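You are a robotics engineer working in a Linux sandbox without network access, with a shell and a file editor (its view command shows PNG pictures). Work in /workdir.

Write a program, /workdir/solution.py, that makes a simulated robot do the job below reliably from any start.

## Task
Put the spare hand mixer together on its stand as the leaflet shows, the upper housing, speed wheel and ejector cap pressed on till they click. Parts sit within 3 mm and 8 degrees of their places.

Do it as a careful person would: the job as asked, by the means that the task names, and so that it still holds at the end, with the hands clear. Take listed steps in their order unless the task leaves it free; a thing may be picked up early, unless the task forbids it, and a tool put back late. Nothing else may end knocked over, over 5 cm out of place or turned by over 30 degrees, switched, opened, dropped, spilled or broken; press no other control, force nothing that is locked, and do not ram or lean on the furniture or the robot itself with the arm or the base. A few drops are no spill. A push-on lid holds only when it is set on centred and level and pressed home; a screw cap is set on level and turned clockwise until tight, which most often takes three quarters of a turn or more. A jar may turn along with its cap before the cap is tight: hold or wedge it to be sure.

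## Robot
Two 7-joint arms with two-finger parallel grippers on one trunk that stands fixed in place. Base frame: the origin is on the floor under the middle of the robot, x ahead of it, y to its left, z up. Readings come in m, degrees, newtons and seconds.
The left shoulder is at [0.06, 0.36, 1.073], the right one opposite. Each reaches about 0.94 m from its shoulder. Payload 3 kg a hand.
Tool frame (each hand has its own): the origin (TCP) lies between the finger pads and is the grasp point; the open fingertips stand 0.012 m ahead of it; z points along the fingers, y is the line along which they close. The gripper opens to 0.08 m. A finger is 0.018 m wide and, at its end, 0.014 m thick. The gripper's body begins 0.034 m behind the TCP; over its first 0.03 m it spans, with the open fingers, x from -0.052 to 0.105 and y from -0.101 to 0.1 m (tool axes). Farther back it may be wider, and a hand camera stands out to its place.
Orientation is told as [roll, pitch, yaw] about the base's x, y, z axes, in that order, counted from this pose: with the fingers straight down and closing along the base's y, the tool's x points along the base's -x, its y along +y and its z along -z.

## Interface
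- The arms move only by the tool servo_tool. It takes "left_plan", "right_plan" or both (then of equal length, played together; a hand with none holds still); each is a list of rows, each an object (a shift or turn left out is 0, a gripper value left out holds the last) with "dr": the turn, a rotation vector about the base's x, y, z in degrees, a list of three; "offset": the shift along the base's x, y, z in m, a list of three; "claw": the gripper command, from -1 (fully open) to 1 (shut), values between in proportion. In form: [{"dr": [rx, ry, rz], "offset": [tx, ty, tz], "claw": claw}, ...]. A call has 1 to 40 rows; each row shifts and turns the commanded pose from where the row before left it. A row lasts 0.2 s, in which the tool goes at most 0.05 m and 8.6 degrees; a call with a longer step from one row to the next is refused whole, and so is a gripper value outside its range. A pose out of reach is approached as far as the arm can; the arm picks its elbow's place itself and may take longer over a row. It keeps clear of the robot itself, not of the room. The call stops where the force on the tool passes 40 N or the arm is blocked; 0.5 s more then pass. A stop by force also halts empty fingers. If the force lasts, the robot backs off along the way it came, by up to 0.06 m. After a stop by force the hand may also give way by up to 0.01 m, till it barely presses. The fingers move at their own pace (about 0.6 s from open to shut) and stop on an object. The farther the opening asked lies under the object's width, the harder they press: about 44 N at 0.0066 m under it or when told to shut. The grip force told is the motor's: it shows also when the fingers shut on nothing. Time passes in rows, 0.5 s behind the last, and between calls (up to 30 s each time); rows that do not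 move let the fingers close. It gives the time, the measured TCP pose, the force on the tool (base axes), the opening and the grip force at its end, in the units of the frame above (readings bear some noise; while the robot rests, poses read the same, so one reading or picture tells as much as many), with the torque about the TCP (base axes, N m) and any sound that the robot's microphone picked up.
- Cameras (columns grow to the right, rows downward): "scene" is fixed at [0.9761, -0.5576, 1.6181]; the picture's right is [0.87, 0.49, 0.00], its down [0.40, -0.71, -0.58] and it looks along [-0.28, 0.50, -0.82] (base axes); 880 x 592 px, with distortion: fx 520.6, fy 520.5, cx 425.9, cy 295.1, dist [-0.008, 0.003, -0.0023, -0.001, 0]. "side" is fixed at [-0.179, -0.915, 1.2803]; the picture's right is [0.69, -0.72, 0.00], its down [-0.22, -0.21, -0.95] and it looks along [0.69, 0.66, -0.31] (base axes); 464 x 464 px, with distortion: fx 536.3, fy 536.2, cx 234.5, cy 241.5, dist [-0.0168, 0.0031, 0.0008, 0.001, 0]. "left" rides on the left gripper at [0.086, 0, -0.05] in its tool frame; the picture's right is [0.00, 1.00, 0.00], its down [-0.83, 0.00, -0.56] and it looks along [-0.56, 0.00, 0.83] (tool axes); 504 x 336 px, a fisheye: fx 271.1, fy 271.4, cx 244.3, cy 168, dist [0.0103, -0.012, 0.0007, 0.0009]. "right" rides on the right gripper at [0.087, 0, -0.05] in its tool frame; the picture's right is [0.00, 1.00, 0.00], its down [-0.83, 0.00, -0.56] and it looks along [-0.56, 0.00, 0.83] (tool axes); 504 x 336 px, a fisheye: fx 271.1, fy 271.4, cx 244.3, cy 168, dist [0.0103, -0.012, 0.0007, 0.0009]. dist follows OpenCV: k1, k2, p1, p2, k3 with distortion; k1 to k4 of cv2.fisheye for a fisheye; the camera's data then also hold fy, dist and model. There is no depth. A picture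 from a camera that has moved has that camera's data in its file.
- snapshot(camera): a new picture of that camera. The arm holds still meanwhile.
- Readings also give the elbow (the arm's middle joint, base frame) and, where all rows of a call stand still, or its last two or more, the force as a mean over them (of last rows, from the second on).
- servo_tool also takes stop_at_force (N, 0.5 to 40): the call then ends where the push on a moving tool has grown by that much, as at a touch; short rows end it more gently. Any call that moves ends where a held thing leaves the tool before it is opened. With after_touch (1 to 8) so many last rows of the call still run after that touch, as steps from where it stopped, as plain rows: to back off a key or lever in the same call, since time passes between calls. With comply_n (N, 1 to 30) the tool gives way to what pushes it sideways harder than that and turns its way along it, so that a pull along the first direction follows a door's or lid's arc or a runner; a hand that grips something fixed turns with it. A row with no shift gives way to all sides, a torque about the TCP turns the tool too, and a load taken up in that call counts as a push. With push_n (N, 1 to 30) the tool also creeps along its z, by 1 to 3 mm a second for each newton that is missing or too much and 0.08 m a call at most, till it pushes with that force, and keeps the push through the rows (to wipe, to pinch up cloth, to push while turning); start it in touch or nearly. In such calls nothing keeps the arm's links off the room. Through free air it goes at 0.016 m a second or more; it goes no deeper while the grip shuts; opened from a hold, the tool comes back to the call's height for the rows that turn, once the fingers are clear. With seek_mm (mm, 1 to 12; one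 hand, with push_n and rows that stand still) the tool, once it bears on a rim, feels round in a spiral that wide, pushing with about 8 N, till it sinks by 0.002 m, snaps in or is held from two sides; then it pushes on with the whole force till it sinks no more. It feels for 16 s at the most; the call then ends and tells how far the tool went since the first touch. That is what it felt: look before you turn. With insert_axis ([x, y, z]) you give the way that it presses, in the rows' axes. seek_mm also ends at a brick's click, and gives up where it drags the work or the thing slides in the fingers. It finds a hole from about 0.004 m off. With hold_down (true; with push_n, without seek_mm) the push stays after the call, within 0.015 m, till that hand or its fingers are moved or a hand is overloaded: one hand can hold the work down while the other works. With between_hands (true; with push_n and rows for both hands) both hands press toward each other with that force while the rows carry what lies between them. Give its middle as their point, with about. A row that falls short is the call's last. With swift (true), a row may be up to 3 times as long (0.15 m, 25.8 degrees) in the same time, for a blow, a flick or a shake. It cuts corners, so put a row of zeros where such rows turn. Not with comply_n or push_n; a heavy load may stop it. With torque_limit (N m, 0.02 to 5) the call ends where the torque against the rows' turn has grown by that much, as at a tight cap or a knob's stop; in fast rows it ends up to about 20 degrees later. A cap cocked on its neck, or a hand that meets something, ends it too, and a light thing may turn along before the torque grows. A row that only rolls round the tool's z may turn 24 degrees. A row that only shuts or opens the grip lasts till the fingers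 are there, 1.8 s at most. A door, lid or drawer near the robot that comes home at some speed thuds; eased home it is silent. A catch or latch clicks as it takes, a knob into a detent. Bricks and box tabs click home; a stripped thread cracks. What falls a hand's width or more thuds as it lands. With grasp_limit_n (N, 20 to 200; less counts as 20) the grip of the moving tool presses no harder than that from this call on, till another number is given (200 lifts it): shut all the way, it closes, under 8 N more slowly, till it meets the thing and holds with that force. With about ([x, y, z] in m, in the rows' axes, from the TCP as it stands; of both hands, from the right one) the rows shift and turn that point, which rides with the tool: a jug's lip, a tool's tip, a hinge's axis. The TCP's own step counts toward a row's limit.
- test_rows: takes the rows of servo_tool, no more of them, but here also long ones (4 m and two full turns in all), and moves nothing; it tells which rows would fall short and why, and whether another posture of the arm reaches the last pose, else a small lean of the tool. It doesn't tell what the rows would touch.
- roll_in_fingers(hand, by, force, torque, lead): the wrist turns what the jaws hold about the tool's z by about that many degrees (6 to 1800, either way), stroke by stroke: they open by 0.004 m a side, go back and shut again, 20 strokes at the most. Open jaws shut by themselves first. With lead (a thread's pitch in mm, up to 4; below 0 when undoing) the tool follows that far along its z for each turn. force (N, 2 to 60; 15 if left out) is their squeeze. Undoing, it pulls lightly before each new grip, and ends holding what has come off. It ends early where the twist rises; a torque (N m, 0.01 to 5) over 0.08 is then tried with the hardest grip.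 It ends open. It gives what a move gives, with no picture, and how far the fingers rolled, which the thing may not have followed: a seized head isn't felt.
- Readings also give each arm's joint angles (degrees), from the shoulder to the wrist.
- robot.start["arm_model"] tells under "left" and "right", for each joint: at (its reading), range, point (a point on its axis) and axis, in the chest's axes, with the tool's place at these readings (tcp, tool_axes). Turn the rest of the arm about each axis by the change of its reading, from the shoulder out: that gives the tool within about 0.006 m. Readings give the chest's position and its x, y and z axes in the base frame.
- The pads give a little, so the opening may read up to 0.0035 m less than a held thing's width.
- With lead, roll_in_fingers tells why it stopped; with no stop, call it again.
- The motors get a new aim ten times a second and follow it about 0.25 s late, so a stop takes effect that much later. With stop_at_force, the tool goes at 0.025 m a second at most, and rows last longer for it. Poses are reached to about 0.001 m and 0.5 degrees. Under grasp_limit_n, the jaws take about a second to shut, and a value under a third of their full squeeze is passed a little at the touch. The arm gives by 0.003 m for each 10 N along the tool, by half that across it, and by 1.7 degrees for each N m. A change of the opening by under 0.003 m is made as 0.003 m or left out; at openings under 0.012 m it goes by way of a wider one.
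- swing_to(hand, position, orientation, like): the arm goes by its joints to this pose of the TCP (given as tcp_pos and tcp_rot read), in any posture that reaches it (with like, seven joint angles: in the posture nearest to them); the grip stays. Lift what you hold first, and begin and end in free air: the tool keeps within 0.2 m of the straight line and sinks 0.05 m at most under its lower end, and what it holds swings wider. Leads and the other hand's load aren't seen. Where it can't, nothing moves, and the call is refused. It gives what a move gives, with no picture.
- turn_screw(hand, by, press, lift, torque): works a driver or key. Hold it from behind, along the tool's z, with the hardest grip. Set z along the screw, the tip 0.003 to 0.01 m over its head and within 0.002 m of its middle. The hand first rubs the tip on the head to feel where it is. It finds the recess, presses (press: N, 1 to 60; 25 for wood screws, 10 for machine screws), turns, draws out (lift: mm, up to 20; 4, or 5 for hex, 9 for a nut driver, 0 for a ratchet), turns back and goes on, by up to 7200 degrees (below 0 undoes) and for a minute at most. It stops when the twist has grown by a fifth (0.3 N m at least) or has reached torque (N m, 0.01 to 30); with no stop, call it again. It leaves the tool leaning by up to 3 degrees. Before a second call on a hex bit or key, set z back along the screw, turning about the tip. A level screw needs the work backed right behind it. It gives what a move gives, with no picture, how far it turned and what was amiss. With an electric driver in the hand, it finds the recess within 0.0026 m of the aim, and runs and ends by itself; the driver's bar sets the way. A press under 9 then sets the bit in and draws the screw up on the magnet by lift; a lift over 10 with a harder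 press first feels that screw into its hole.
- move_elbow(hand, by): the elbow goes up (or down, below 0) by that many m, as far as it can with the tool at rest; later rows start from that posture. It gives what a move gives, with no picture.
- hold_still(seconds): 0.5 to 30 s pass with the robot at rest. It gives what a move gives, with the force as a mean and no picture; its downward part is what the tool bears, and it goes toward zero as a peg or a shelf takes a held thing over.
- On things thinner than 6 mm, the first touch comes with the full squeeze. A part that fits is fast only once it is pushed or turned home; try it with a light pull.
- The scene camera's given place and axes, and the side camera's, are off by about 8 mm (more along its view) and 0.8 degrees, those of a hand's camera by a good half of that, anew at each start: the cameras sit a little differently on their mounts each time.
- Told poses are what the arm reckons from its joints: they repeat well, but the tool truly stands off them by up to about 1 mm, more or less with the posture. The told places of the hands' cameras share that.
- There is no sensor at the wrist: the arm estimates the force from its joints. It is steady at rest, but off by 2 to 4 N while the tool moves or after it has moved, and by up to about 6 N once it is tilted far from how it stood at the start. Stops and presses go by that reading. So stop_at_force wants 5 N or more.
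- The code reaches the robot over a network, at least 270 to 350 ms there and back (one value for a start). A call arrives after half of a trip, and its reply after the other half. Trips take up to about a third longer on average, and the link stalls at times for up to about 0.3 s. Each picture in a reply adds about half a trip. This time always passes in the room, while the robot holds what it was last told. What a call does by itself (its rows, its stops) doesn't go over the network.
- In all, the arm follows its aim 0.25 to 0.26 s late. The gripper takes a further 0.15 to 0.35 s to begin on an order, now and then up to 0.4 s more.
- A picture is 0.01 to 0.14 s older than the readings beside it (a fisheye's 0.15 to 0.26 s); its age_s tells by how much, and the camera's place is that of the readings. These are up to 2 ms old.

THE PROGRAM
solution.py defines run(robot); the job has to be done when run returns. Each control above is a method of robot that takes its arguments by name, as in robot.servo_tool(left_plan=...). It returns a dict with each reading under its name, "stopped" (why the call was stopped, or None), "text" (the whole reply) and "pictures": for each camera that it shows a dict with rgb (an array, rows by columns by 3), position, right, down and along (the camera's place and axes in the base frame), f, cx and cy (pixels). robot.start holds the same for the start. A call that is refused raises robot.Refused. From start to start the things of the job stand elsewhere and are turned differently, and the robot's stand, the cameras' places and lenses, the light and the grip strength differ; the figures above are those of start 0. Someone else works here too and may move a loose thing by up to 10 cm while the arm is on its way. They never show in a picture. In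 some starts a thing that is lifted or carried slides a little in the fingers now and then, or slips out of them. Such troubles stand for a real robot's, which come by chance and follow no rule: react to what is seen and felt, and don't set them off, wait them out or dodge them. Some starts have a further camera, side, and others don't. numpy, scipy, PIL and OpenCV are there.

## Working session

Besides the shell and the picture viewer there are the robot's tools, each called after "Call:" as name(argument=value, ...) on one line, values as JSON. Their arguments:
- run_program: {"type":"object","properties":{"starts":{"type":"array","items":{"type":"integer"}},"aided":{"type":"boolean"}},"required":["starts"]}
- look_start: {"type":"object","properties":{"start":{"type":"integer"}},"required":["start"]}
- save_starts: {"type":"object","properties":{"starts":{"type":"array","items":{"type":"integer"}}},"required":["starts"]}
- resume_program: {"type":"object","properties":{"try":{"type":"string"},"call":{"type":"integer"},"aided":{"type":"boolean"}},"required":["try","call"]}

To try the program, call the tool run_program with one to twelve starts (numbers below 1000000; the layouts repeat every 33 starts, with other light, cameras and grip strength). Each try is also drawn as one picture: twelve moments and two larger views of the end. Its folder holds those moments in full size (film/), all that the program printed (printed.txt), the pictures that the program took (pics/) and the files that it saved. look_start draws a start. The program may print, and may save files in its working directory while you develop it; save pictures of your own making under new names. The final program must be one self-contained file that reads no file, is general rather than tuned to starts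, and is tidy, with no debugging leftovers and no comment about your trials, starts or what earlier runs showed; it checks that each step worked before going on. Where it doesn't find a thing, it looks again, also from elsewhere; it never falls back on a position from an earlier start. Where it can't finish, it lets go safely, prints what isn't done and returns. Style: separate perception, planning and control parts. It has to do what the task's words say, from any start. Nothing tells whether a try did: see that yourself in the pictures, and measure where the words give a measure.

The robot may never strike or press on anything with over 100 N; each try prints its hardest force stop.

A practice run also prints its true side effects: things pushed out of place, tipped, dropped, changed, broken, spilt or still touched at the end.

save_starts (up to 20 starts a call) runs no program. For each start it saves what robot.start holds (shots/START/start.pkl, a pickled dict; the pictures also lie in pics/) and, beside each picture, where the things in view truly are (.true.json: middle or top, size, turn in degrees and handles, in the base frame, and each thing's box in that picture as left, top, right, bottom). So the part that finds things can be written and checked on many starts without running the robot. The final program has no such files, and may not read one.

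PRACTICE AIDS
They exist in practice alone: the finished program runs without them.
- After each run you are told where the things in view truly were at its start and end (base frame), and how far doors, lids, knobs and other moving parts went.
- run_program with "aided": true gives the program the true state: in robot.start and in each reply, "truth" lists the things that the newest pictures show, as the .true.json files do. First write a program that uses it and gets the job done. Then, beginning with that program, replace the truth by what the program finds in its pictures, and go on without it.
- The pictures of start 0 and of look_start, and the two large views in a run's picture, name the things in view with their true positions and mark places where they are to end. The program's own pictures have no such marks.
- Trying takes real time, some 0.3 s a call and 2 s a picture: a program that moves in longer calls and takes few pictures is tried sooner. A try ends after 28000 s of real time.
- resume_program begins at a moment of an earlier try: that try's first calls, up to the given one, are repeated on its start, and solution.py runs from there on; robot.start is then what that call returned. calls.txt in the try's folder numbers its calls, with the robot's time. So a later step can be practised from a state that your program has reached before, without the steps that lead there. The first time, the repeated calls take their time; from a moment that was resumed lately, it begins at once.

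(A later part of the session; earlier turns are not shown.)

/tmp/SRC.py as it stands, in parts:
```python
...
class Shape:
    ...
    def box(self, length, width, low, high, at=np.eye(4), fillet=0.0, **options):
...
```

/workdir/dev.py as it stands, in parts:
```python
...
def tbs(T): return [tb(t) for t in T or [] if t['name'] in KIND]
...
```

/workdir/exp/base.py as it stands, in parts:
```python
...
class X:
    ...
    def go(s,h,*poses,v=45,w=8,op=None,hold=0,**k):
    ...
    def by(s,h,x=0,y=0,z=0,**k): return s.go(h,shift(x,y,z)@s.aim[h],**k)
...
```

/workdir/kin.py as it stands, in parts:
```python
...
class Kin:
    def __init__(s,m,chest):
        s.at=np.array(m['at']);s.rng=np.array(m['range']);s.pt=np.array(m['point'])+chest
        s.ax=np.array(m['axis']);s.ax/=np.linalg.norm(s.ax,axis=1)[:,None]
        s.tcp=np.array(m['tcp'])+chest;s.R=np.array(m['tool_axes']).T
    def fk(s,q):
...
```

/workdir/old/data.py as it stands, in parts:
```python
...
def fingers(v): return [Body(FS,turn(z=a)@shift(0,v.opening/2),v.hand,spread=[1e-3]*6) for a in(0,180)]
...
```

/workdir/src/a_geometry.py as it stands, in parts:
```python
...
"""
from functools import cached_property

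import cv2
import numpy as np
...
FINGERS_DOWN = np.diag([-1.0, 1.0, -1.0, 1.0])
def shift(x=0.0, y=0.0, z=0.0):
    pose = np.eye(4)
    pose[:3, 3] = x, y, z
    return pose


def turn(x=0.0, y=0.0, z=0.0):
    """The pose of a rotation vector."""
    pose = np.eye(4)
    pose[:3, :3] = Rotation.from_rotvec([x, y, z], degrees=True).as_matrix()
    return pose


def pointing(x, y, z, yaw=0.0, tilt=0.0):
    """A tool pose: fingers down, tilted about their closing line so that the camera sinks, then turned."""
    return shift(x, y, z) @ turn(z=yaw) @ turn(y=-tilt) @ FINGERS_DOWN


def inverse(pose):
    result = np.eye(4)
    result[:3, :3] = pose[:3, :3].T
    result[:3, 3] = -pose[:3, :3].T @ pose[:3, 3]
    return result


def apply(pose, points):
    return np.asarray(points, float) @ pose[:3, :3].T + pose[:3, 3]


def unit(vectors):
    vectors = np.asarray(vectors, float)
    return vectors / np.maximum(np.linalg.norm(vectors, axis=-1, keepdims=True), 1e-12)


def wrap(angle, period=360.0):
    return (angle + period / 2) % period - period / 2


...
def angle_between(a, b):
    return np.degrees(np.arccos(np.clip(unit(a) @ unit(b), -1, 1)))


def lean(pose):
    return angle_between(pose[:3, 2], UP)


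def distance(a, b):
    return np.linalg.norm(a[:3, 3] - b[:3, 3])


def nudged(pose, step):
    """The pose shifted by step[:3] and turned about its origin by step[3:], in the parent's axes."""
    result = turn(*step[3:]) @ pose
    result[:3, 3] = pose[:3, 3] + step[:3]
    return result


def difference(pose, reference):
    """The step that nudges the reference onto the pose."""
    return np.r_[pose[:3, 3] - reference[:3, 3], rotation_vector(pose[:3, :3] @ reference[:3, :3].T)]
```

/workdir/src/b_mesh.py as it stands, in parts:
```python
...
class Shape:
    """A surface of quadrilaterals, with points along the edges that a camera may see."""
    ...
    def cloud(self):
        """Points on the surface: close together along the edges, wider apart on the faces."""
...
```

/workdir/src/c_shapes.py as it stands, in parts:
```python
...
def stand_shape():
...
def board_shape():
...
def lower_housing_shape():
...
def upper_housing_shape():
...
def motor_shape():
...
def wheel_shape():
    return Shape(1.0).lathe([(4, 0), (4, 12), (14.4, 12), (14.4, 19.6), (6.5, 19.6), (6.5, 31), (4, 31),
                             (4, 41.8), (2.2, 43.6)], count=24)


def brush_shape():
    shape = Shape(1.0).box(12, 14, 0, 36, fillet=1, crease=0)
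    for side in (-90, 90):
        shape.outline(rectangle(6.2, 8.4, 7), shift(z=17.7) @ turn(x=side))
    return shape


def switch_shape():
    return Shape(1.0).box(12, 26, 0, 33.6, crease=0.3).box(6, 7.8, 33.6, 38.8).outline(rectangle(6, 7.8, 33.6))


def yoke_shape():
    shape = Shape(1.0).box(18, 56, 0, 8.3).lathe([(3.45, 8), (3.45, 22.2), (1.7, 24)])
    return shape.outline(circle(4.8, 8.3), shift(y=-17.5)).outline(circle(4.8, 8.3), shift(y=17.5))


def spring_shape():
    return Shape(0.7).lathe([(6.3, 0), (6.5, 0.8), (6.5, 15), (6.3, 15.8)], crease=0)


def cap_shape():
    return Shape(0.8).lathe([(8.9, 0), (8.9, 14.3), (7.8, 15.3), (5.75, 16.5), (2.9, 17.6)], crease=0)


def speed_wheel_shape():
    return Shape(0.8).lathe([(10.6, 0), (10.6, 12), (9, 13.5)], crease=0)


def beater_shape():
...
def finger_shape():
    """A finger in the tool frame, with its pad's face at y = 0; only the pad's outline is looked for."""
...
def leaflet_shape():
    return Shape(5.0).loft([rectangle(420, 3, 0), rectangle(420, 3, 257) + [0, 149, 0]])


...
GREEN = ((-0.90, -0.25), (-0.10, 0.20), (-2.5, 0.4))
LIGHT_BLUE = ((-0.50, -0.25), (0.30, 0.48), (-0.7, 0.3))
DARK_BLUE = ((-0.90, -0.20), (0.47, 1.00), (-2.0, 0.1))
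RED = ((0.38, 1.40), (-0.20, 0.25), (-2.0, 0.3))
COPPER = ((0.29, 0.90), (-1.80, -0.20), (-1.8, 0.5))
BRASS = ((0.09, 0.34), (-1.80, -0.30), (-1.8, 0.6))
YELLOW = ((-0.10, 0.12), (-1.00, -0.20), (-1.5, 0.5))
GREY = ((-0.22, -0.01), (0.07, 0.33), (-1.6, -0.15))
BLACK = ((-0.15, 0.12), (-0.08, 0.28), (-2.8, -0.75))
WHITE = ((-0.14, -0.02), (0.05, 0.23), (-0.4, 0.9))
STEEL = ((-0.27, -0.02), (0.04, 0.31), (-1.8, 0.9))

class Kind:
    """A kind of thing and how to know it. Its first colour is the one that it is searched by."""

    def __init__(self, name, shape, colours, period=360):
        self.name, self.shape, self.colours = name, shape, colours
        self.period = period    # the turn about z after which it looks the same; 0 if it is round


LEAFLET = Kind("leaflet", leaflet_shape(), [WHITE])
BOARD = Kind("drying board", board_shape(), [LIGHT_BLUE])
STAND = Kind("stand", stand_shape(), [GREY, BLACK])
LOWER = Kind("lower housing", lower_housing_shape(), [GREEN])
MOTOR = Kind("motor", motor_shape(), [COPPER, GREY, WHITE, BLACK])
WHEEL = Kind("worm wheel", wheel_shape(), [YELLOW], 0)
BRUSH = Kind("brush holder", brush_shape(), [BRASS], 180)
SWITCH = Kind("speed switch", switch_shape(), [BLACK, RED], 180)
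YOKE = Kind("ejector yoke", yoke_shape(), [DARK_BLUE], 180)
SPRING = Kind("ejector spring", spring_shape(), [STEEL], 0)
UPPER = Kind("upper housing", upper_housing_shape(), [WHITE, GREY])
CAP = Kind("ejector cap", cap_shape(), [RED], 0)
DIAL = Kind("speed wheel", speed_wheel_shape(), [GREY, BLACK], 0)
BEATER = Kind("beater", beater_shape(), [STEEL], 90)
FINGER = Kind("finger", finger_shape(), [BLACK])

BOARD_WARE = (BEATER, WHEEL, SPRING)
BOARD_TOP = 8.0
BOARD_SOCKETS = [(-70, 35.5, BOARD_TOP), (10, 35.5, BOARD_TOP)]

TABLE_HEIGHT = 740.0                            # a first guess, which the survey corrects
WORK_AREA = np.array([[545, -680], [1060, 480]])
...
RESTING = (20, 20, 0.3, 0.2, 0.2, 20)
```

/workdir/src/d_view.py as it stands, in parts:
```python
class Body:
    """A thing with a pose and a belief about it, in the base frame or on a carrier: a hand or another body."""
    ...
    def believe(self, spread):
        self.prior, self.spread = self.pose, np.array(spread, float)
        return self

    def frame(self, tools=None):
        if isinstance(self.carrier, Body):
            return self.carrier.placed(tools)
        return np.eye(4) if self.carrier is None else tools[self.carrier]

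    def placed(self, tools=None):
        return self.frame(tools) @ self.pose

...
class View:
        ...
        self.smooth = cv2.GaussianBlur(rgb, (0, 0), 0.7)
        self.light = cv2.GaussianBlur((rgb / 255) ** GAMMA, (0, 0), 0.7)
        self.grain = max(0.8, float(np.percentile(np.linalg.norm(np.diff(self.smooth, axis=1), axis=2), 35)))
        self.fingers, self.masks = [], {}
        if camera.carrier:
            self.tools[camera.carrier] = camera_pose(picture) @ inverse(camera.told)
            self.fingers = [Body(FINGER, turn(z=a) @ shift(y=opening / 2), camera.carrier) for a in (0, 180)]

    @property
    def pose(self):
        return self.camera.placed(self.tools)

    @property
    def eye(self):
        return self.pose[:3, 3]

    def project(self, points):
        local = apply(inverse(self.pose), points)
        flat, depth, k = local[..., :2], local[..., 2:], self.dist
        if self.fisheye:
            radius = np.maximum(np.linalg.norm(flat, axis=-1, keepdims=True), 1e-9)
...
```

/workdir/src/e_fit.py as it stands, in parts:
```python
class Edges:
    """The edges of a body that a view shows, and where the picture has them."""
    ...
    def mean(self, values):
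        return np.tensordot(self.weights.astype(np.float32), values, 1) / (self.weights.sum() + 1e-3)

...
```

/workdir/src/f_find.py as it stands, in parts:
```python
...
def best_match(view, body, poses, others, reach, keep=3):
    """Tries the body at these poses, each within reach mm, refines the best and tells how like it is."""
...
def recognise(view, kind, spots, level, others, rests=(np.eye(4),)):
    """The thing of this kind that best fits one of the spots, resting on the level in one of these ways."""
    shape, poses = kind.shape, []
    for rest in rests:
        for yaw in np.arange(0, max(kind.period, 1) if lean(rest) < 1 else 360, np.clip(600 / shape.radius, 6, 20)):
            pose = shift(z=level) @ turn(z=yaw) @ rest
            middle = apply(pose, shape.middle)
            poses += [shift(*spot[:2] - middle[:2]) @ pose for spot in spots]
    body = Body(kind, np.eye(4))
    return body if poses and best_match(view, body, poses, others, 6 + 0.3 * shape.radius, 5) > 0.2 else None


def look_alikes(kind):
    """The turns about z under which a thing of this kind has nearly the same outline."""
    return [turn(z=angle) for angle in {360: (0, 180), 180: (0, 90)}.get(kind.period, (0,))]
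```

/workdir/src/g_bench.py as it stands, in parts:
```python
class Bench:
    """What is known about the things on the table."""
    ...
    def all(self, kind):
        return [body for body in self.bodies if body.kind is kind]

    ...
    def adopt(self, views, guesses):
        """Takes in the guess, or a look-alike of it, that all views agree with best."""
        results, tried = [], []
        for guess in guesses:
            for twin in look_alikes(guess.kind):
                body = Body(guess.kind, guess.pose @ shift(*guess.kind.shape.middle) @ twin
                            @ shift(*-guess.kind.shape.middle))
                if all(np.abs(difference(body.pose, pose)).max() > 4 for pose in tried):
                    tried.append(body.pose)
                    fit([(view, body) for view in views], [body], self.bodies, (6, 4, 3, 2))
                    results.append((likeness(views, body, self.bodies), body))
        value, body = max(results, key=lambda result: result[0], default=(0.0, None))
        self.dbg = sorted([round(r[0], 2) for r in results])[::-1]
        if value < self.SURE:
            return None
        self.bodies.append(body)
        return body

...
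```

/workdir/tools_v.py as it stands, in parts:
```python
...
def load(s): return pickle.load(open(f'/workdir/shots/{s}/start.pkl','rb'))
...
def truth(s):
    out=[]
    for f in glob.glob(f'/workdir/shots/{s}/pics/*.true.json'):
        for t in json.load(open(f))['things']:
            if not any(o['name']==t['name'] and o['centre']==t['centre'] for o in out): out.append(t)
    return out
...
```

```bash
cd /workdir; python - <<'E'
p='src/c_shapes.py';s=open(p).read()
a=s.index('class Kind:');b=s.index('BOARD_WARE')
s=s[:a]+'''class Kind:
    """A kind of thing and how to know it. Its first colour is the one that it is searched by."""

    def __init__(self, name, shape, colours, period=360, twin=None):
        self.name, self.shape, self.colours = name, shape, colours
        self.period = period    # the turn about z after which it is the same; 0 if it is round
        self.spins = [turn(z=angle) for angle in range(0, 360, period or 15)]
        self.look_alikes = [np.eye(4)]
        if twin:                # a turn about its middle after which it has nearly the same outline
            self.look_alikes.append(shift(*shape.middle) @ turn(z=twin) @ shift(*-shape.middle))


LEAFLET = Kind("leaflet", leaflet_shape(), [WHITE])
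BOARD = Kind("drying board", board_shape(), [LIGHT_BLUE], twin=180)
STAND = Kind("stand", stand_shape(), [GREY, BLACK], twin=180)
LOWER = Kind("lower housing", lower_housing_shape(), [GREEN], twin=180)
MOTOR = Kind("motor", motor_shape(), [COPPER, GREY, WHITE, BLACK], twin=180)
WHEEL = Kind("worm wheel", wheel_shape(), [YELLOW], 0)
BRUSH = Kind("brush holder", brush_shape(), [BRASS], 180, twin=90)
SWITCH = Kind("speed switch", switch_shape(), [BLACK, RED], 180, twin=90)
YOKE = Kind("ejector yoke", yoke_shape(), [DARK_BLUE], 180)
SPRING = Kind("ejector spring", spring_shape(), [STEEL], 0)
UPPER = Kind("upper housing", upper_housing_shape(), [WHITE, GREY], twin=180)
CAP = Kind("ejector cap", cap_shape(), [RED], 0)
DIAL = Kind("speed wheel", speed_wheel_shape(), [GREY, BLACK], 0)
BEATER = Kind("beater", beater_shape(), [STEEL], 90)
FINGER = Kind("finger", finger_shape(), [BLACK])

'''+s[b:]
s+='''LEANING = (20, 20, 0.5, 1.5, 1.5, 20)
SETTLED = (2, 2, 0.5, 0.2, 0.2, 2)
GRIPPED = (2.0, 0.3, 1.0, 0.7, 2.0, 0.7)
'''
open(p,'w').write(s)
p='src/f_find.py';s=open(p).read()
s=s[:s.index('\n\ndef look_alikes')]
s=s.replace('''    body = Body(kind, np.eye(4))
    return''','''    if kind is LEAFLET:
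        poses = [pose for pose in poses if pose[0, 1] > 0.7]    # its page faces the robot
    body = Body(kind, np.eye(4), spread=LEANING if kind is BEATER else RESTING)
    return''')
open(p,'w').write(s)
p='src/g_bench.py';s=open(p).read()
s=s.replace('''            for twin in look_alikes(guess.kind):
                body = Body(guess.kind, guess.pose @ shift(*guess.kind.shape.middle) @ twin
                            @ shift(*-guess.kind.shape.middle))
''','''            for twin in guess.kind.look_alikes:
                body = Body(guess.kind, guess.pose @ twin, spread=guess.spread)
''')
s+='''
    def refind(self, view, body):
        """Finds a resting thing anew near its believed place; it is left as it was if it is not there."""
        believed, kind = body.pose, body.kind
        yaws = [0] if kind.period == 0 else np.array([-2, -1, 0, 1, 2]) * np.clip(400 / kind.shape.radius, 4, 15)
        body.believe(LEANING if kind in (BEATER, WHEEL) else RESTING)
        results = []
        for twin in kind.look_alikes:
            poses = [nudged(believed, [0, 0, 0, 0, 0, yaw]) @ twin for yaw in yaws]
            results.append((best_match(view, body, poses, self.bodies, 12, keep=2), body.pose))
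        value, body.pose = max(results, key=lambda result: result[0])
        self.dbg = [round(r[0], 2) for r in results]
        if value < self.SURE:
            body.pose = believed
        return value >= self.SURE

    def refit(self, view, body, spread):
        """Corrects the pose of a thing that is near its believed place, and tells how like it is."""
        believed = body.believe(spread).pose
        if Edges(view, body, self.bodies).in_sight < 0.15:
            return 0.0
        value = best_match(view, body, [believed], self.bodies, 5)
        self.dbg = [round(value, 2)]
        if value < 0.3:
            body.pose = believed
        return value
'''
open(p,'w').write(s)
E
cat > src/h_plan.py <<'E'


# ======================================================================================
# Planning
# ======================================================================================


class Step(NamedTuple):
    """One part's place in the assembly."""
    kind: Kind
    parent: Kind
    seat: np.ndarray        # its pose on the parent
    entry: float            # the height over the seat at which it meets its pocket, pin or lip
    fall: float = 0.0       # how far over the seat it may be let go, where the fingers cannot follow it
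    clicks: bool = False


STEPS = [
    Step(LOWER, STAND, shift(-16, 0, 20), 8.0),
    Step(MOTOR, LOWER, shift(0, 0, 4), 10.7, fall=7),
    Step(WHEEL, LOWER, shift(-50, 17.5, 6), 10.8, fall=6),
    Step(WHEEL, LOWER, shift(-50, -17.5, 6), 10.8, fall=6),
    Step(BRUSH, LOWER, shift(33.5, 19.5, 4), 10.7, fall=7),
    Step(BRUSH, LOWER, shift(33.5, -19.5, 4), 10.7, fall=7),
    Step(SWITCH, LOWER, shift(74, 0, 4), 11.6, fall=7),
    Step(YOKE, LOWER, shift(-50, 0, 38), 11.6),
    Step(SPRING, YOKE, shift(0, 0, 8.5), 15.5),
    Step(UPPER, LOWER, shift(0, 0, 27.6), 6.2, clicks=True),
    Step(CAP, UPPER, shift(-56, 0, 94), 8.7, clicks=True),
    Step(DIAL, UPPER, shift(-20, 0, 94), 7.8, clicks=True),
    Step(BEATER, STAND, shift(102, 28, 20), 25.6),
    Step(BEATER, STAND, shift(102, -28, 20), 25.6),
]


class Grasp(NamedTuple):
    pose: np.ndarray        # of the tool, in the part's frame
    width: float
    cost: float

    @property
    def approach_opening(self):
        return min(80.0, self.width + 15)

    @property
    def release_opening(self):
        return min(80.0, self.width + 8)


def pinches(points, yaws, width, tilts=(0, -8, 8, -15, 15, -22, 22, -30, 30), cost=0.0):
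    """Grasps of a width at these points; the first point and the first tilt are liked best."""
    return [Grasp(pointing(*point, yaw, tilt), width, cost + 0.2 * (point != points[0]) + (tilt - tilts[0]) ** 2 / 500)
            for point in points for yaw in yaws for tilt in tilts]


GRASPS = {
    LOWER: pinches([(-5, -38, 30), (-20, -38, 30), (-5, 38, 30), (-20, 38, 30)], (0, 180), 6.5),
    MOTOR: pinches([(0, 0, 38)], (0, 180), 44),
    WHEEL: pinches([(0, 0, 35.5)], (0,), 13),
    BRUSH: pinches([(0, 0, 38.5), (-2.5, 0, 38.5), (2.5, 0, 38.5)], (0,), 14)
    + pinches([(0, 0, 38.5)], (90,), 12, cost=0.5),
    SWITCH: pinches([(0, 0, 36), (-2.5, 0, 36), (2.5, 0, 36)], (0,), 26) + pinches([(0, 0, 36)], (90,), 12, cost=0.5),
    YOKE: pinches([(0, 0, 14.5), (0, 0, 16)], (90,), 18),
    SPRING: pinches([(0, 0, 17)], (0,), 13),
    UPPER: pinches([(5, 0, 86), (-10, 0, 86), (25, 0, 86)], (180,), 26) + pinches([(5, 0, 86)], (0,), 26, cost=2),
    CAP: pinches([(0, 0, 15), (0, 0, 16.5)], (0,), 17.8),
    DIAL: pinches([(0, 0, 14.5), (0, 0, 16)], (0,), 21),
    BEATER: pinches([(0, 0, 112)], (0,), 45, (50, 42, 58, 70, 80, 90))
    + pinches([(0, 0, 50)], (0, -10, 10, -20, 20, -30, 30, 45), 6, (-90, -85)),
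}


def hand_boxes(opening, width=None):
    """The low and high corners of boxes round the hand; with a width, the fingers' way to it is included."""
    inner, outer = (opening if width is None else width) / 2, opening / 2
    finger = np.array([[[-9, inner, -6], [9, outer + 14, 12.5]], [[-9.5, inner + 8, -15], [9.5, outer + 19, -6]],
                       [[-10, inner + 9, -25], [10, outer + 23, -15]], [[-11, inner + 11, -34], [11, outer + 27, -25]]])
    body = [[[-32, -102, -110], [32, 102, -34]], [[-52, -30, -80], [-32, 30, -34]],
            [[32, -25, -90], [105, 25, -34]], [[-50, -50, -260], [50, 50, -110]]]
    return np.concatenate([finger, np.sort(finger * [1, -1, 1], axis=1), body])


def hand_body(tool, opening):
    """A hand as an obstacle for the other."""
    shape = Shape(2.5)
    for low, high in hand_boxes(opening):
        shape.box(*(high - low)[:2], low[2], high[2], shift(*(high + low)[:2] / 2))
    return Body(Kind("hand", shape, []), tool)


def gap(tool, boxes, body, horizon=20.0):
    """The distance from the boxes to the body, up to the horizon; below 0 where they cut into it."""
    shape, local, least = body.kind.shape, inverse(tool) @ body.placed(), horizon
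    middle = apply(local, shape.middle)
    near = np.linalg.norm(middle - np.clip(middle, boxes[:, 0], boxes[:, 1]), axis=1) < shape.radius + horizon
    points = local[:3, :3] @ shape.cloud.T + local[:3, 3:] if near.any() else None
    for low, high in boxes[near]:
        close = points[:, (points[2] > low[2] - least - 20) & (points[2] < high[2] + max(least, 0))]
        outside = np.maximum(low[:, None] - close, close - high[:, None])
        distances = np.linalg.norm(np.maximum(outside, 0), axis=0) + np.minimum(outside.max(axis=0), 0)
        least = distances.min(initial=least)
    return least


def lowest(tool, boxes):
    """The height of each box's lowest corner."""
    return tool[2, 3] + (boxes * tool[2, :3]).min(axis=1).sum(axis=1)


def crowding(tool, boxes, bodies, level, room):
    """The cost of having less than so much room round the hand; infinite where it would touch."""
    heights = lowest(tool, boxes) - level
    if heights.min() < 0.8 or heights[8:].min() < 6:
        return np.inf
    cost = 0.0
    for body in bodies:
        free = gap(tool, boxes, body, room)
        if free < 0.3:
            return np.inf
        cost += 4 * (1 - free / room) ** 2
    return cost


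class Linkage:
    """An arm's joints, to tell in what posture and how easily it reaches a pose."""

    EASY = np.array([0.0, 35, 0, 95, 0, 50, -45])
    STRAIGHT_ELBOW = 36.0

    def __init__(self, model, chest):
        self.at, self.limits = np.array(model["at"], float), np.array(model["range"], float)
        self.limits[3, 0] = self.STRAIGHT_ELBOW
        self.points, self.axes = apply(chest, 1000 * np.array(model["point"])), unit(model["axis"]) @ chest[:3, :3].T
        self.tool = shift(*apply(chest, 1000 * np.array(model["tcp"])))
        self.tool[:3, :3] = Rotation.from_matrix(chest[:3, :3] @ np.transpose(model["tool_axes"])).as_matrix()

    def forward(self, joints):
        """The tool's poses, and the joints' points and axes, for rows of joint angles."""
        poses, points, axes = np.tile(np.eye(4), (len(joints), 1, 1)), [], []
        for point, axis, change in zip(self.points, self.axes, (joints - self.at).T):
            points.append(poses[:, :3, :3] @ point + poses[:, :3, 3])
            axes.append(poses[:, :3, :3] @ axis)
            poses[:, :3, :3] = poses[:, :3, :3] @ Rotation.from_rotvec(np.outer(change, axis), degrees=True).as_matrix()
            poses[:, :3, 3] = points[-1] - poses[:, :3, :3] @ point
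        return poses @ self.tool, np.stack(points, axis=1), np.stack(axes, axis=1)

    def solve(self, goals):
        """Joint angles for these poses, and a cost of the strain in each that is infinite out of reach."""
        goals = np.array(goals)
        joints = np.tile(self.EASY, (len(goals), 1))
        joints[:, 0] = np.degrees(np.arctan2(*(goals[:, :2, 3] - self.points[0, :2]).T[::-1]))
        twist = self.forward(joints)[0][:, :3, :3].transpose(0, 2, 1) @ goals[:, :3, :3]
        joints[:, 6] += np.degrees(np.arctan2(twist[:, 1, 0] - twist[:, 0, 1], twist[:, 0, 0] + twist[:, 1, 1]))
        for _ in range(30):
            poses, points, axes = self.forward(joints)
            twist = Rotation.from_matrix(goals[:, :3, :3] @ poses[:, :3, :3].transpose(0, 2, 1)).as_rotvec()
            error = np.c_[goals[:, :3, 3] - poses[:, :3, 3], 200 * twist]
            slopes = np.concatenate([np.cross(axes, poses[:, None, :3, 3] - points), 200 * axes], axis=2)
            normal = slopes.transpose(0, 2, 1) @ slopes + 200 * np.eye(6)
            step = np.degrees(slopes @ np.linalg.solve(normal, error[..., None]))[..., 0]
            joints += step * np.minimum(1, 15 / np.abs(step).max(axis=1, keepdims=True).clip(1e-9))
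            joints[:, :6] = np.clip(joints[:, :6], *self.limits[:6].T)
        joints[:, 6] = wrap(joints[:, 6] - self.limits[6].mean()) + self.limits[6].mean()
        margins = np.minimum(joints - self.limits[:, 0], self.limits[:, 1] - joints)
        strain = 10 * np.sum(np.maximum(0, 1 - margins / [35, 25, 35, 35, 35, 40, 60]) ** 2, axis=1)
        reached = (np.linalg.norm(error, axis=1) < 1) & np.all(margins > [10, 8, 10, 10, 10, 10, 20], axis=1)
        return joints, np.where(reached, strain, np.inf)


class Choice(NamedTuple):
    """A tool pose at which to take or to leave a part."""
    cost: float
    tool: np.ndarray = None
    grasp: Grasp = None
    fall: float = 0.0


def cheapest(choices, appraise):
    """The best of the choices after an appraisal that can only add to their costs."""
    best = Choice(np.inf)
    for choice in sorted(choices, key=lambda c: c.cost):
        if choice.cost >= best.cost:
            break
        best = min(best, appraise(choice), key=lambda c: c.cost)
    return best


class Planner:
    """Chooses grasps, postures and ways for one arm."""

    def __init__(self, bench, linkage):
        self.bench, self.linkage = bench, linkage

    def others(self, part):
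        return [body for body in self.bench.bodies if body is not part and not body.held]

    def reachable(self, choices):
        """The choices that the arm reaches from above or from the side, with the strain added to their costs."""
        choices = [choice for choice in choices if choice.tool[2, 2] < 0.15]
        strains = self.linkage.solve([choice.tool for choice in choices])[1] if choices else []
        return [c._replace(cost=c.cost + strain) for c, strain in zip(choices, strains) if strain < np.inf]

    def takings(self, part, grasps):
        """All ways to lay these grasps on the part; the hand may lean sideways to reach a large part far out."""
        rolls = (0, -5, 5, -10, 10, -15, 15, -20, 20) if part.kind is UPPER else (0,)
        return self.reachable(Choice(grasp.cost + abs(roll) / 6, part.placed() @ spin @ grasp.pose @ turn(x=roll), grasp)
                              for grasp in grasps for spin in part.kind.spins for roll in rolls)

    def leavings(self, part, grasps, goal):
        return self.reachable(Choice(0.0, goal @ spin @ grasp.pose, grasp) for grasp in grasps for spin in part.kind.spins)

    def appraise_taking(self, part, choice):
        opening, width = choice.grasp.approach_opening, choice.grasp.width
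        if gap(choice.tool, hand_boxes(opening), part, 1) < 0:
            return Choice(np.inf)
        cost = crowding(choice.tool, hand_boxes(opening, width), self.others(part), self.bench.level, 12)
        return choice._replace(cost=choice.cost + cost)

    def appraise_leaving(self, part, choice, most_fall):
        """Adds the cost of the crowding, at the best height to let go."""
        boxes = hand_boxes(choice.grasp.release_opening, choice.grasp.width)

        def crowded(low):
            cost = crowding(shift(z=low.fall) @ low.tool, boxes, self.others(part), self.bench.level, 4)
            return low._replace(cost=low.cost + cost)

        falls = np.linspace(0, most_fall, int(np.ceil(most_fall / 1.5)) + 1)
        return cheapest([choice._replace(cost=choice.cost + 0.5 * fall, fall=fall) for fall in falls], crowded)

    def leave(self, part, grasp, goal, most_fall=0.0):
        """The best tool pose to set the part down at the goal with this grasp."""
        return cheapest(self.leavings(part, [grasp], goal), lambda c: self.appraise_leaving(part, c, most_fall))

    def leaving_costs(self, part, grasps, goal, most_fall=0.0):
        """A function that tells what it costs to set the part down at the goal with one of these grasps."""
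        leavings, known = self.leavings(part, grasps, goal), {}

        def cost(grasp):
            if id(grasp) not in known:
                known[id(grasp)] = cheapest([choice for choice in leavings if choice.grasp is grasp],
                                            lambda c: self.appraise_leaving(part, c, most_fall)).cost
            return known[id(grasp)]

        return cost

    def take(self, part, sequel):
        """The best tool pose to take the part; sequel tells the cost of going on with a grasp."""
        def appraise(choice):
            cost = choice.cost + sequel(choice.grasp)
            return self.appraise_taking(part, choice._replace(cost=cost)) if cost < np.inf else Choice(np.inf)

        return cheapest(self.takings(part, GRASPS[part.kind]), appraise)

    def viewpoint(self, target, distances=(170, 220, 280), avoid=()):
        """A tool pose from which the camera looks down on the target past the fingers."""
        choices = []
        for far in distances:
            for yaw in range(-90, 91, 30):
                for tilt in (0, -15, 15):
                    tool = pointing(*target, yaw, tilt) @ shift(86 - 0.5 * far, 0, -50 + 0.866 * far) 
                    tool = pointing(*target, yaw, tilt) @ shift(0.5 * far - 86, 0, 50 - 0.866 * far)
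                    cost = distances.index(far) + abs(yaw) / 60 + abs(tilt) / 30
                    if all(angle_between(tool[:3, 0], other[:3, 0]) > 45 for other in avoid):
                        choices.append(Choice(cost, tool))

        def appraise(choice):
            return choice._replace(cost=choice.cost + crowding(choice.tool, hand_boxes(30), self.others(None),
                                                               self.bench.level + 40, 25) * 3)

        return cheapest(self.reachable(choices), appraise).tool

    def route(self, joints, start, goal, boxes, floor):
        """Poses from start to goal: up, across as low as is clear and over the floor, and down."""
        aim = self.linkage.solve([goal])[0][0]
        count = int(max(distance(start, goal) / 20, np.abs(aim - joints).max() / 4)) + 3
        shares = (1 - np.cos(np.linspace(0, np.pi, count))) / 2
        across = self.linkage.forward(joints + np.outer(shares, aim - joints))[0]
        first, last = (np.r_[0, 0, 0, difference(*pair)[3:]] for pair in ((start, across[0]), (goal, across[-1])))
        across = np.array([nudged(pose, first + share * (last - first)) for pose, share in zip(across, shares)])
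        bodies = self.others(None)
        for height in np.arange(min(start[2, 3], goal[2, 3]), self.bench.level + 330, 12):
            ends = [np.r_[pose[:2, 3], max(pose[2, 3], height)] for pose in (start, goal)]
            across[:, :3, 3] = ends[0] + np.outer(shares, ends[1] - ends[0])
            if (all(lowest(pose, boxes).min() > floor for pose in across)
                    and all(gap(pose, boxes, body, 15) >= 15 for pose in across for body in bodies)):
                break
        return [across[0], *across, across[-1], goal]
E
sed -i '/shift(86 - 0.5 \* far/d' src/h_plan.py
python - <<'E'
p='/workdir/src/a_geometry.py';s=open(p).read()
s=s.replace('from functools import cached_property\n','from functools import cached_property\nfrom typing import NamedTuple\n');open(p,'w').write(s)
p='/workdir/src/d_view.py';s=open(p).read()
s=s.replace('''    def frame(self, tools=None):''','''    @property
    def held(self):
        return isinstance(self.carrier, str)

    def frame(self, tools=None):''');open(p,'w').write(s)
E
cat > p1.py <<'E'
from dev import *
def chest(S):
    c=shift(*1000*np.array(S['chest position']));c[:3,:3]=np.transpose(S['chest axes']);return c
def desc(T):
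    t=T@FINGERS_DOWN;return f"yaw{np.degrees(np.arctan2(-T[0,1],T[1,1])):.0f} lean{lean(t):.0f}"
for s in map(int,sys.argv[1:]):
    S=load(s);B=Bench();B.bodies=tbs(truth(s))
    if not B.all(STAND): B.bodies.append(Body(STAND,shift(764,-106,740)@turn(z=-90)))
    if not B.all(BOARD): continue
    P={h:Planner(B,Linkage(S['arm_model'][h],chest(S))) for h in('left','right')};done=[];out=[]
    for st in STEPS[:12]:
        t=time.time();part=[b for b in B.all(st.kind) if b not in done]
        if not part: continue
        part=part[0];par=B.all(st.parent)[0];goal=par.placed()@st.seat
        res={h:p.take(part,p.leaving_costs(part,GRASPS[st.kind],goal,st.fall)) for h,p in P.items()}
        h=min(res,key=lambda h:res[h].cost);c=res[h]
        if c.cost<np.inf:
            l=P[h].leave(part,c.grasp,goal,st.fall);q=P[h].linkage.solve([c.tool,l.tool])[0]
            out.append(f"{st.kind.name[-7:]} {h[0]} {c.cost:.1f} g{c.grasp.pose[:3,3]} {desc(c.tool)} q4,7={q[0,[3,6]].round()} -> {l.cost:.1f} {desc(l.tool)} {q[1,[3,6]].round()} fall{l.fall:.0f} t{time.time()-t:.1f}")
        else: out.append(st.kind.name+' NONE')
        part.pose,part.carrier=st.seat,par;done.append(part)
    print(s);print('\n'.join(out))
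E
python p1.py 0 5 25
```

```text
0
housing r 0.0 g[ -5. -38.  30.] yaw91 lean0 q4,7=[ 69. -47.] -> 0.0 yaw90 lean0 [ 82. -68.] fall0 t0.2
motor r 5.3 g[ 0.  0. 38.] yaw88 lean0 q4,7=[ 92. -59.] -> 3.9 yaw90 lean0 [ 70. -69.] fall7 t0.2
m wheel l 4.3 g[ 0.   0.  35.5] yaw18 lean30 q4,7=[96. 25.] -> 2.4 yaw15 lean30 [64. 53.] fall3 t0.9
m wheel l 1.3 g[ 0.   0.  35.5] yaw3 lean15 q4,7=[84. 20.] -> 0.8 yaw-0 lean15 [70. 36.] fall0 t0.8
 holder r 4.0 g[ 0.   0.  38.5] yaw55 lean0 q4,7=[109. -39.] -> 4.0 yaw90 lean0 [ 67. -72.] fall7 t0.7
 holder r 3.9 g[ 0.   0.  38.5] yaw86 lean0 q4,7=[ 93. -78.] -> 3.9 yaw90 lean0 [ 82. -71.] fall7 t0.8
 switch r 6.2 g[ 0.  0. 36.] yaw107 lean0 q4,7=[ 121. -114.] -> 6.2 yaw90 lean0 [ 79. -74.] fall7 t0.6
or yoke r 0.2 g[ 0.   0.  14.5] yaw23 lean8 q4,7=[120.  -0.] -> 0.1 yaw-0 lean8 [72. 27.] fall0 t0.3
 spring l 3.1 g[ 0.  0. 17.] yaw-42 lean15 q4,7=[ 92. -39.] -> 0.5 yaw-30 lean15 [67.  5.] fall0 t0.6
housing r 0.1 g[ 5.  0. 86.] yaw102 lean0 q4,7=[  68. -107.] -> 0.0 yaw90 lean0 [ 72. -69.] fall0 t0.3
tor cap r 0.4 g[ 0.   0.  16.5] yaw-45 lean8 q4,7=[114.  48.] -> 0.0 yaw-0 lean8 [73. 27.] fall0 t0.8
d wheel r 0.3 g[ 0.  0. 16.] yaw-20 lean0 q4,7=[113.  29.] -> 0.1 yaw45 lean0 [ 68. -23.] fall0 t0.8
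5
housing r 0.0 g[ -5. -38.  30.] yaw87 lean0 q4,7=[ 83. -43.] -> 0.0 yaw90 lean0 [ 82. -68.] fall0 t0.2
motor r 3.9 g[ 0.  0. 38.] yaw86 lean0 q4,7=[115. -63.] -> 3.9 yaw90 lean0 [ 70. -69.] fall7 t0.2
m wheel l 4.3 g[ 0.   0.  35.5] yaw20 lean30 q4,7=[96. 18.] -> 2.4 yaw15 lean30 [64. 53.] fall3 t0.8
m wheel l 1.3 g[ 0.   0.  35.5] yaw5 lean15 q4,7=[81. 15.] -> 0.8 yaw-0 lean15 [70. 36.] fall0 t0.7
 holder r 4.0 g[ 0.   0.  38.5] yaw124 lean0 q4,7=[ 119. -117.] -> 4.0 yaw90 lean0 [ 67. -72.] fall7 t0.6
 holder r 3.9 g[ 0.   0.  38.5] yaw58 lean0 q4,7=[129. -50.] -> 3.9 yaw90 lean0 [ 82. -71.] fall7 t0.8
 switch r 6.2 g[ 0.  0. 36.] yaw91 lean0 q4,7=[113. -98.] -> 6.2 yaw90 lean0 [ 79. -74.] fall7 t0.5
or yoke r 0.2 g[ 0.   0.  14.5] yaw15 lean8 q4,7=[127.  -3.] -> 0.1 yaw-0 lean8 [72. 27.] fall0 t0.2
 spring l 3.1 g[ 0.  0. 17.] yaw-10 lean15 q4,7=[ 98. -15.] -> 0.5 yaw-30 lean15 [67.  5.] fall0 t0.7
housing r 3.5 g[ 5.  0. 86.] yaw95 lean20 q4,7=[ 67. -95.] -> 0.0 yaw90 lean0 [ 72. -69.] fall0 t0.3
tor cap r 0.4 g[ 0.   0.  16.5] yaw-40 lean8 q4,7=[96. 44.] -> 0.0 yaw-0 lean8 [73. 27.] fall0 t0.8
d wheel r 0.3 g[ 0.  0. 16.] yaw21 lean0 q4,7=[106.  -5.] -> 0.1 yaw135 lean0 [  68. -113.] fall0 t0.5
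25
housing r 0.0 g[ -5. -38.  30.] yaw86 lean0 q4,7=[ 87. -43.] -> 0.0 yaw90 lean0 [ 82. -68.] fall0 t0.1
motor r 3.9 g[ 0.  0. 38.] yaw98 lean0 q4,7=[105. -75.] -> 3.9 yaw90 lean0 [ 70. -69.] fall7 t0.1
m wheel l 4.3 g[ 0.   0.  35.5] yaw22 lean30 q4,7=[100.  21.] -> 2.4 yaw15 lean30 [64. 53.] fall3 t0.4
m wheel l 1.3 g[ 0.   0.  35.5] yaw22 lean15 q4,7=[87. 33.] -> 0.8 yaw-0 lean15 [70. 37.] fall0 t0.3
 holder r 4.6 g[ 0.   0.  38.5] yaw95 lean0 q4,7=[107. -82.] -> 4.0 yaw90 lean0 [ 67. -72.] fall7 t0.4
 holder r 3.9 g[ 0.   0.  38.5] yaw97 lean0 q4,7=[ 96. -96.] -> 3.9 yaw90 lean0 [ 82. -71.] fall7 t0.4
 switch r 6.2 g[ 0.  0. 36.] yaw-64 lean0 q4,7=[115.  57.] -> 6.2 yaw90 lean0 [ 79. -74.] fall7 t0.3
or yoke r 0.2 g[ 0.   0.  14.5] yaw-6 lean8 q4,7=[128.  26.] -> 0.1 yaw-0 lean8 [73. 27.] fall0 t0.1
 spring l 2.9 g[ 0.  0. 17.] yaw7 lean15 q4,7=[99.  2.] -> 0.5 yaw-30 lean15 [67.  5.] fall0 t0.4
housing r 3.5 g[25.  0. 86.] yaw48 lean24 q4,7=[ 62. -65.] -> 0.0 yaw90 lean22 [ 82. -87.] fall0 t0.4
tor cap r 0.4 g[ 0.   0.  16.5] yaw-42 lean8 q4,7=[86. 44.] -> 0.0 yaw-0 lean8 [73. 27.] fall0 t0.6
d wheel r 0.3 g[ 0.  0. 16.] yaw17 lean0 q4,7=[102. -11.] -> 0.1 yaw135 lean0 [  68. -113.] fall0 t0.7
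```

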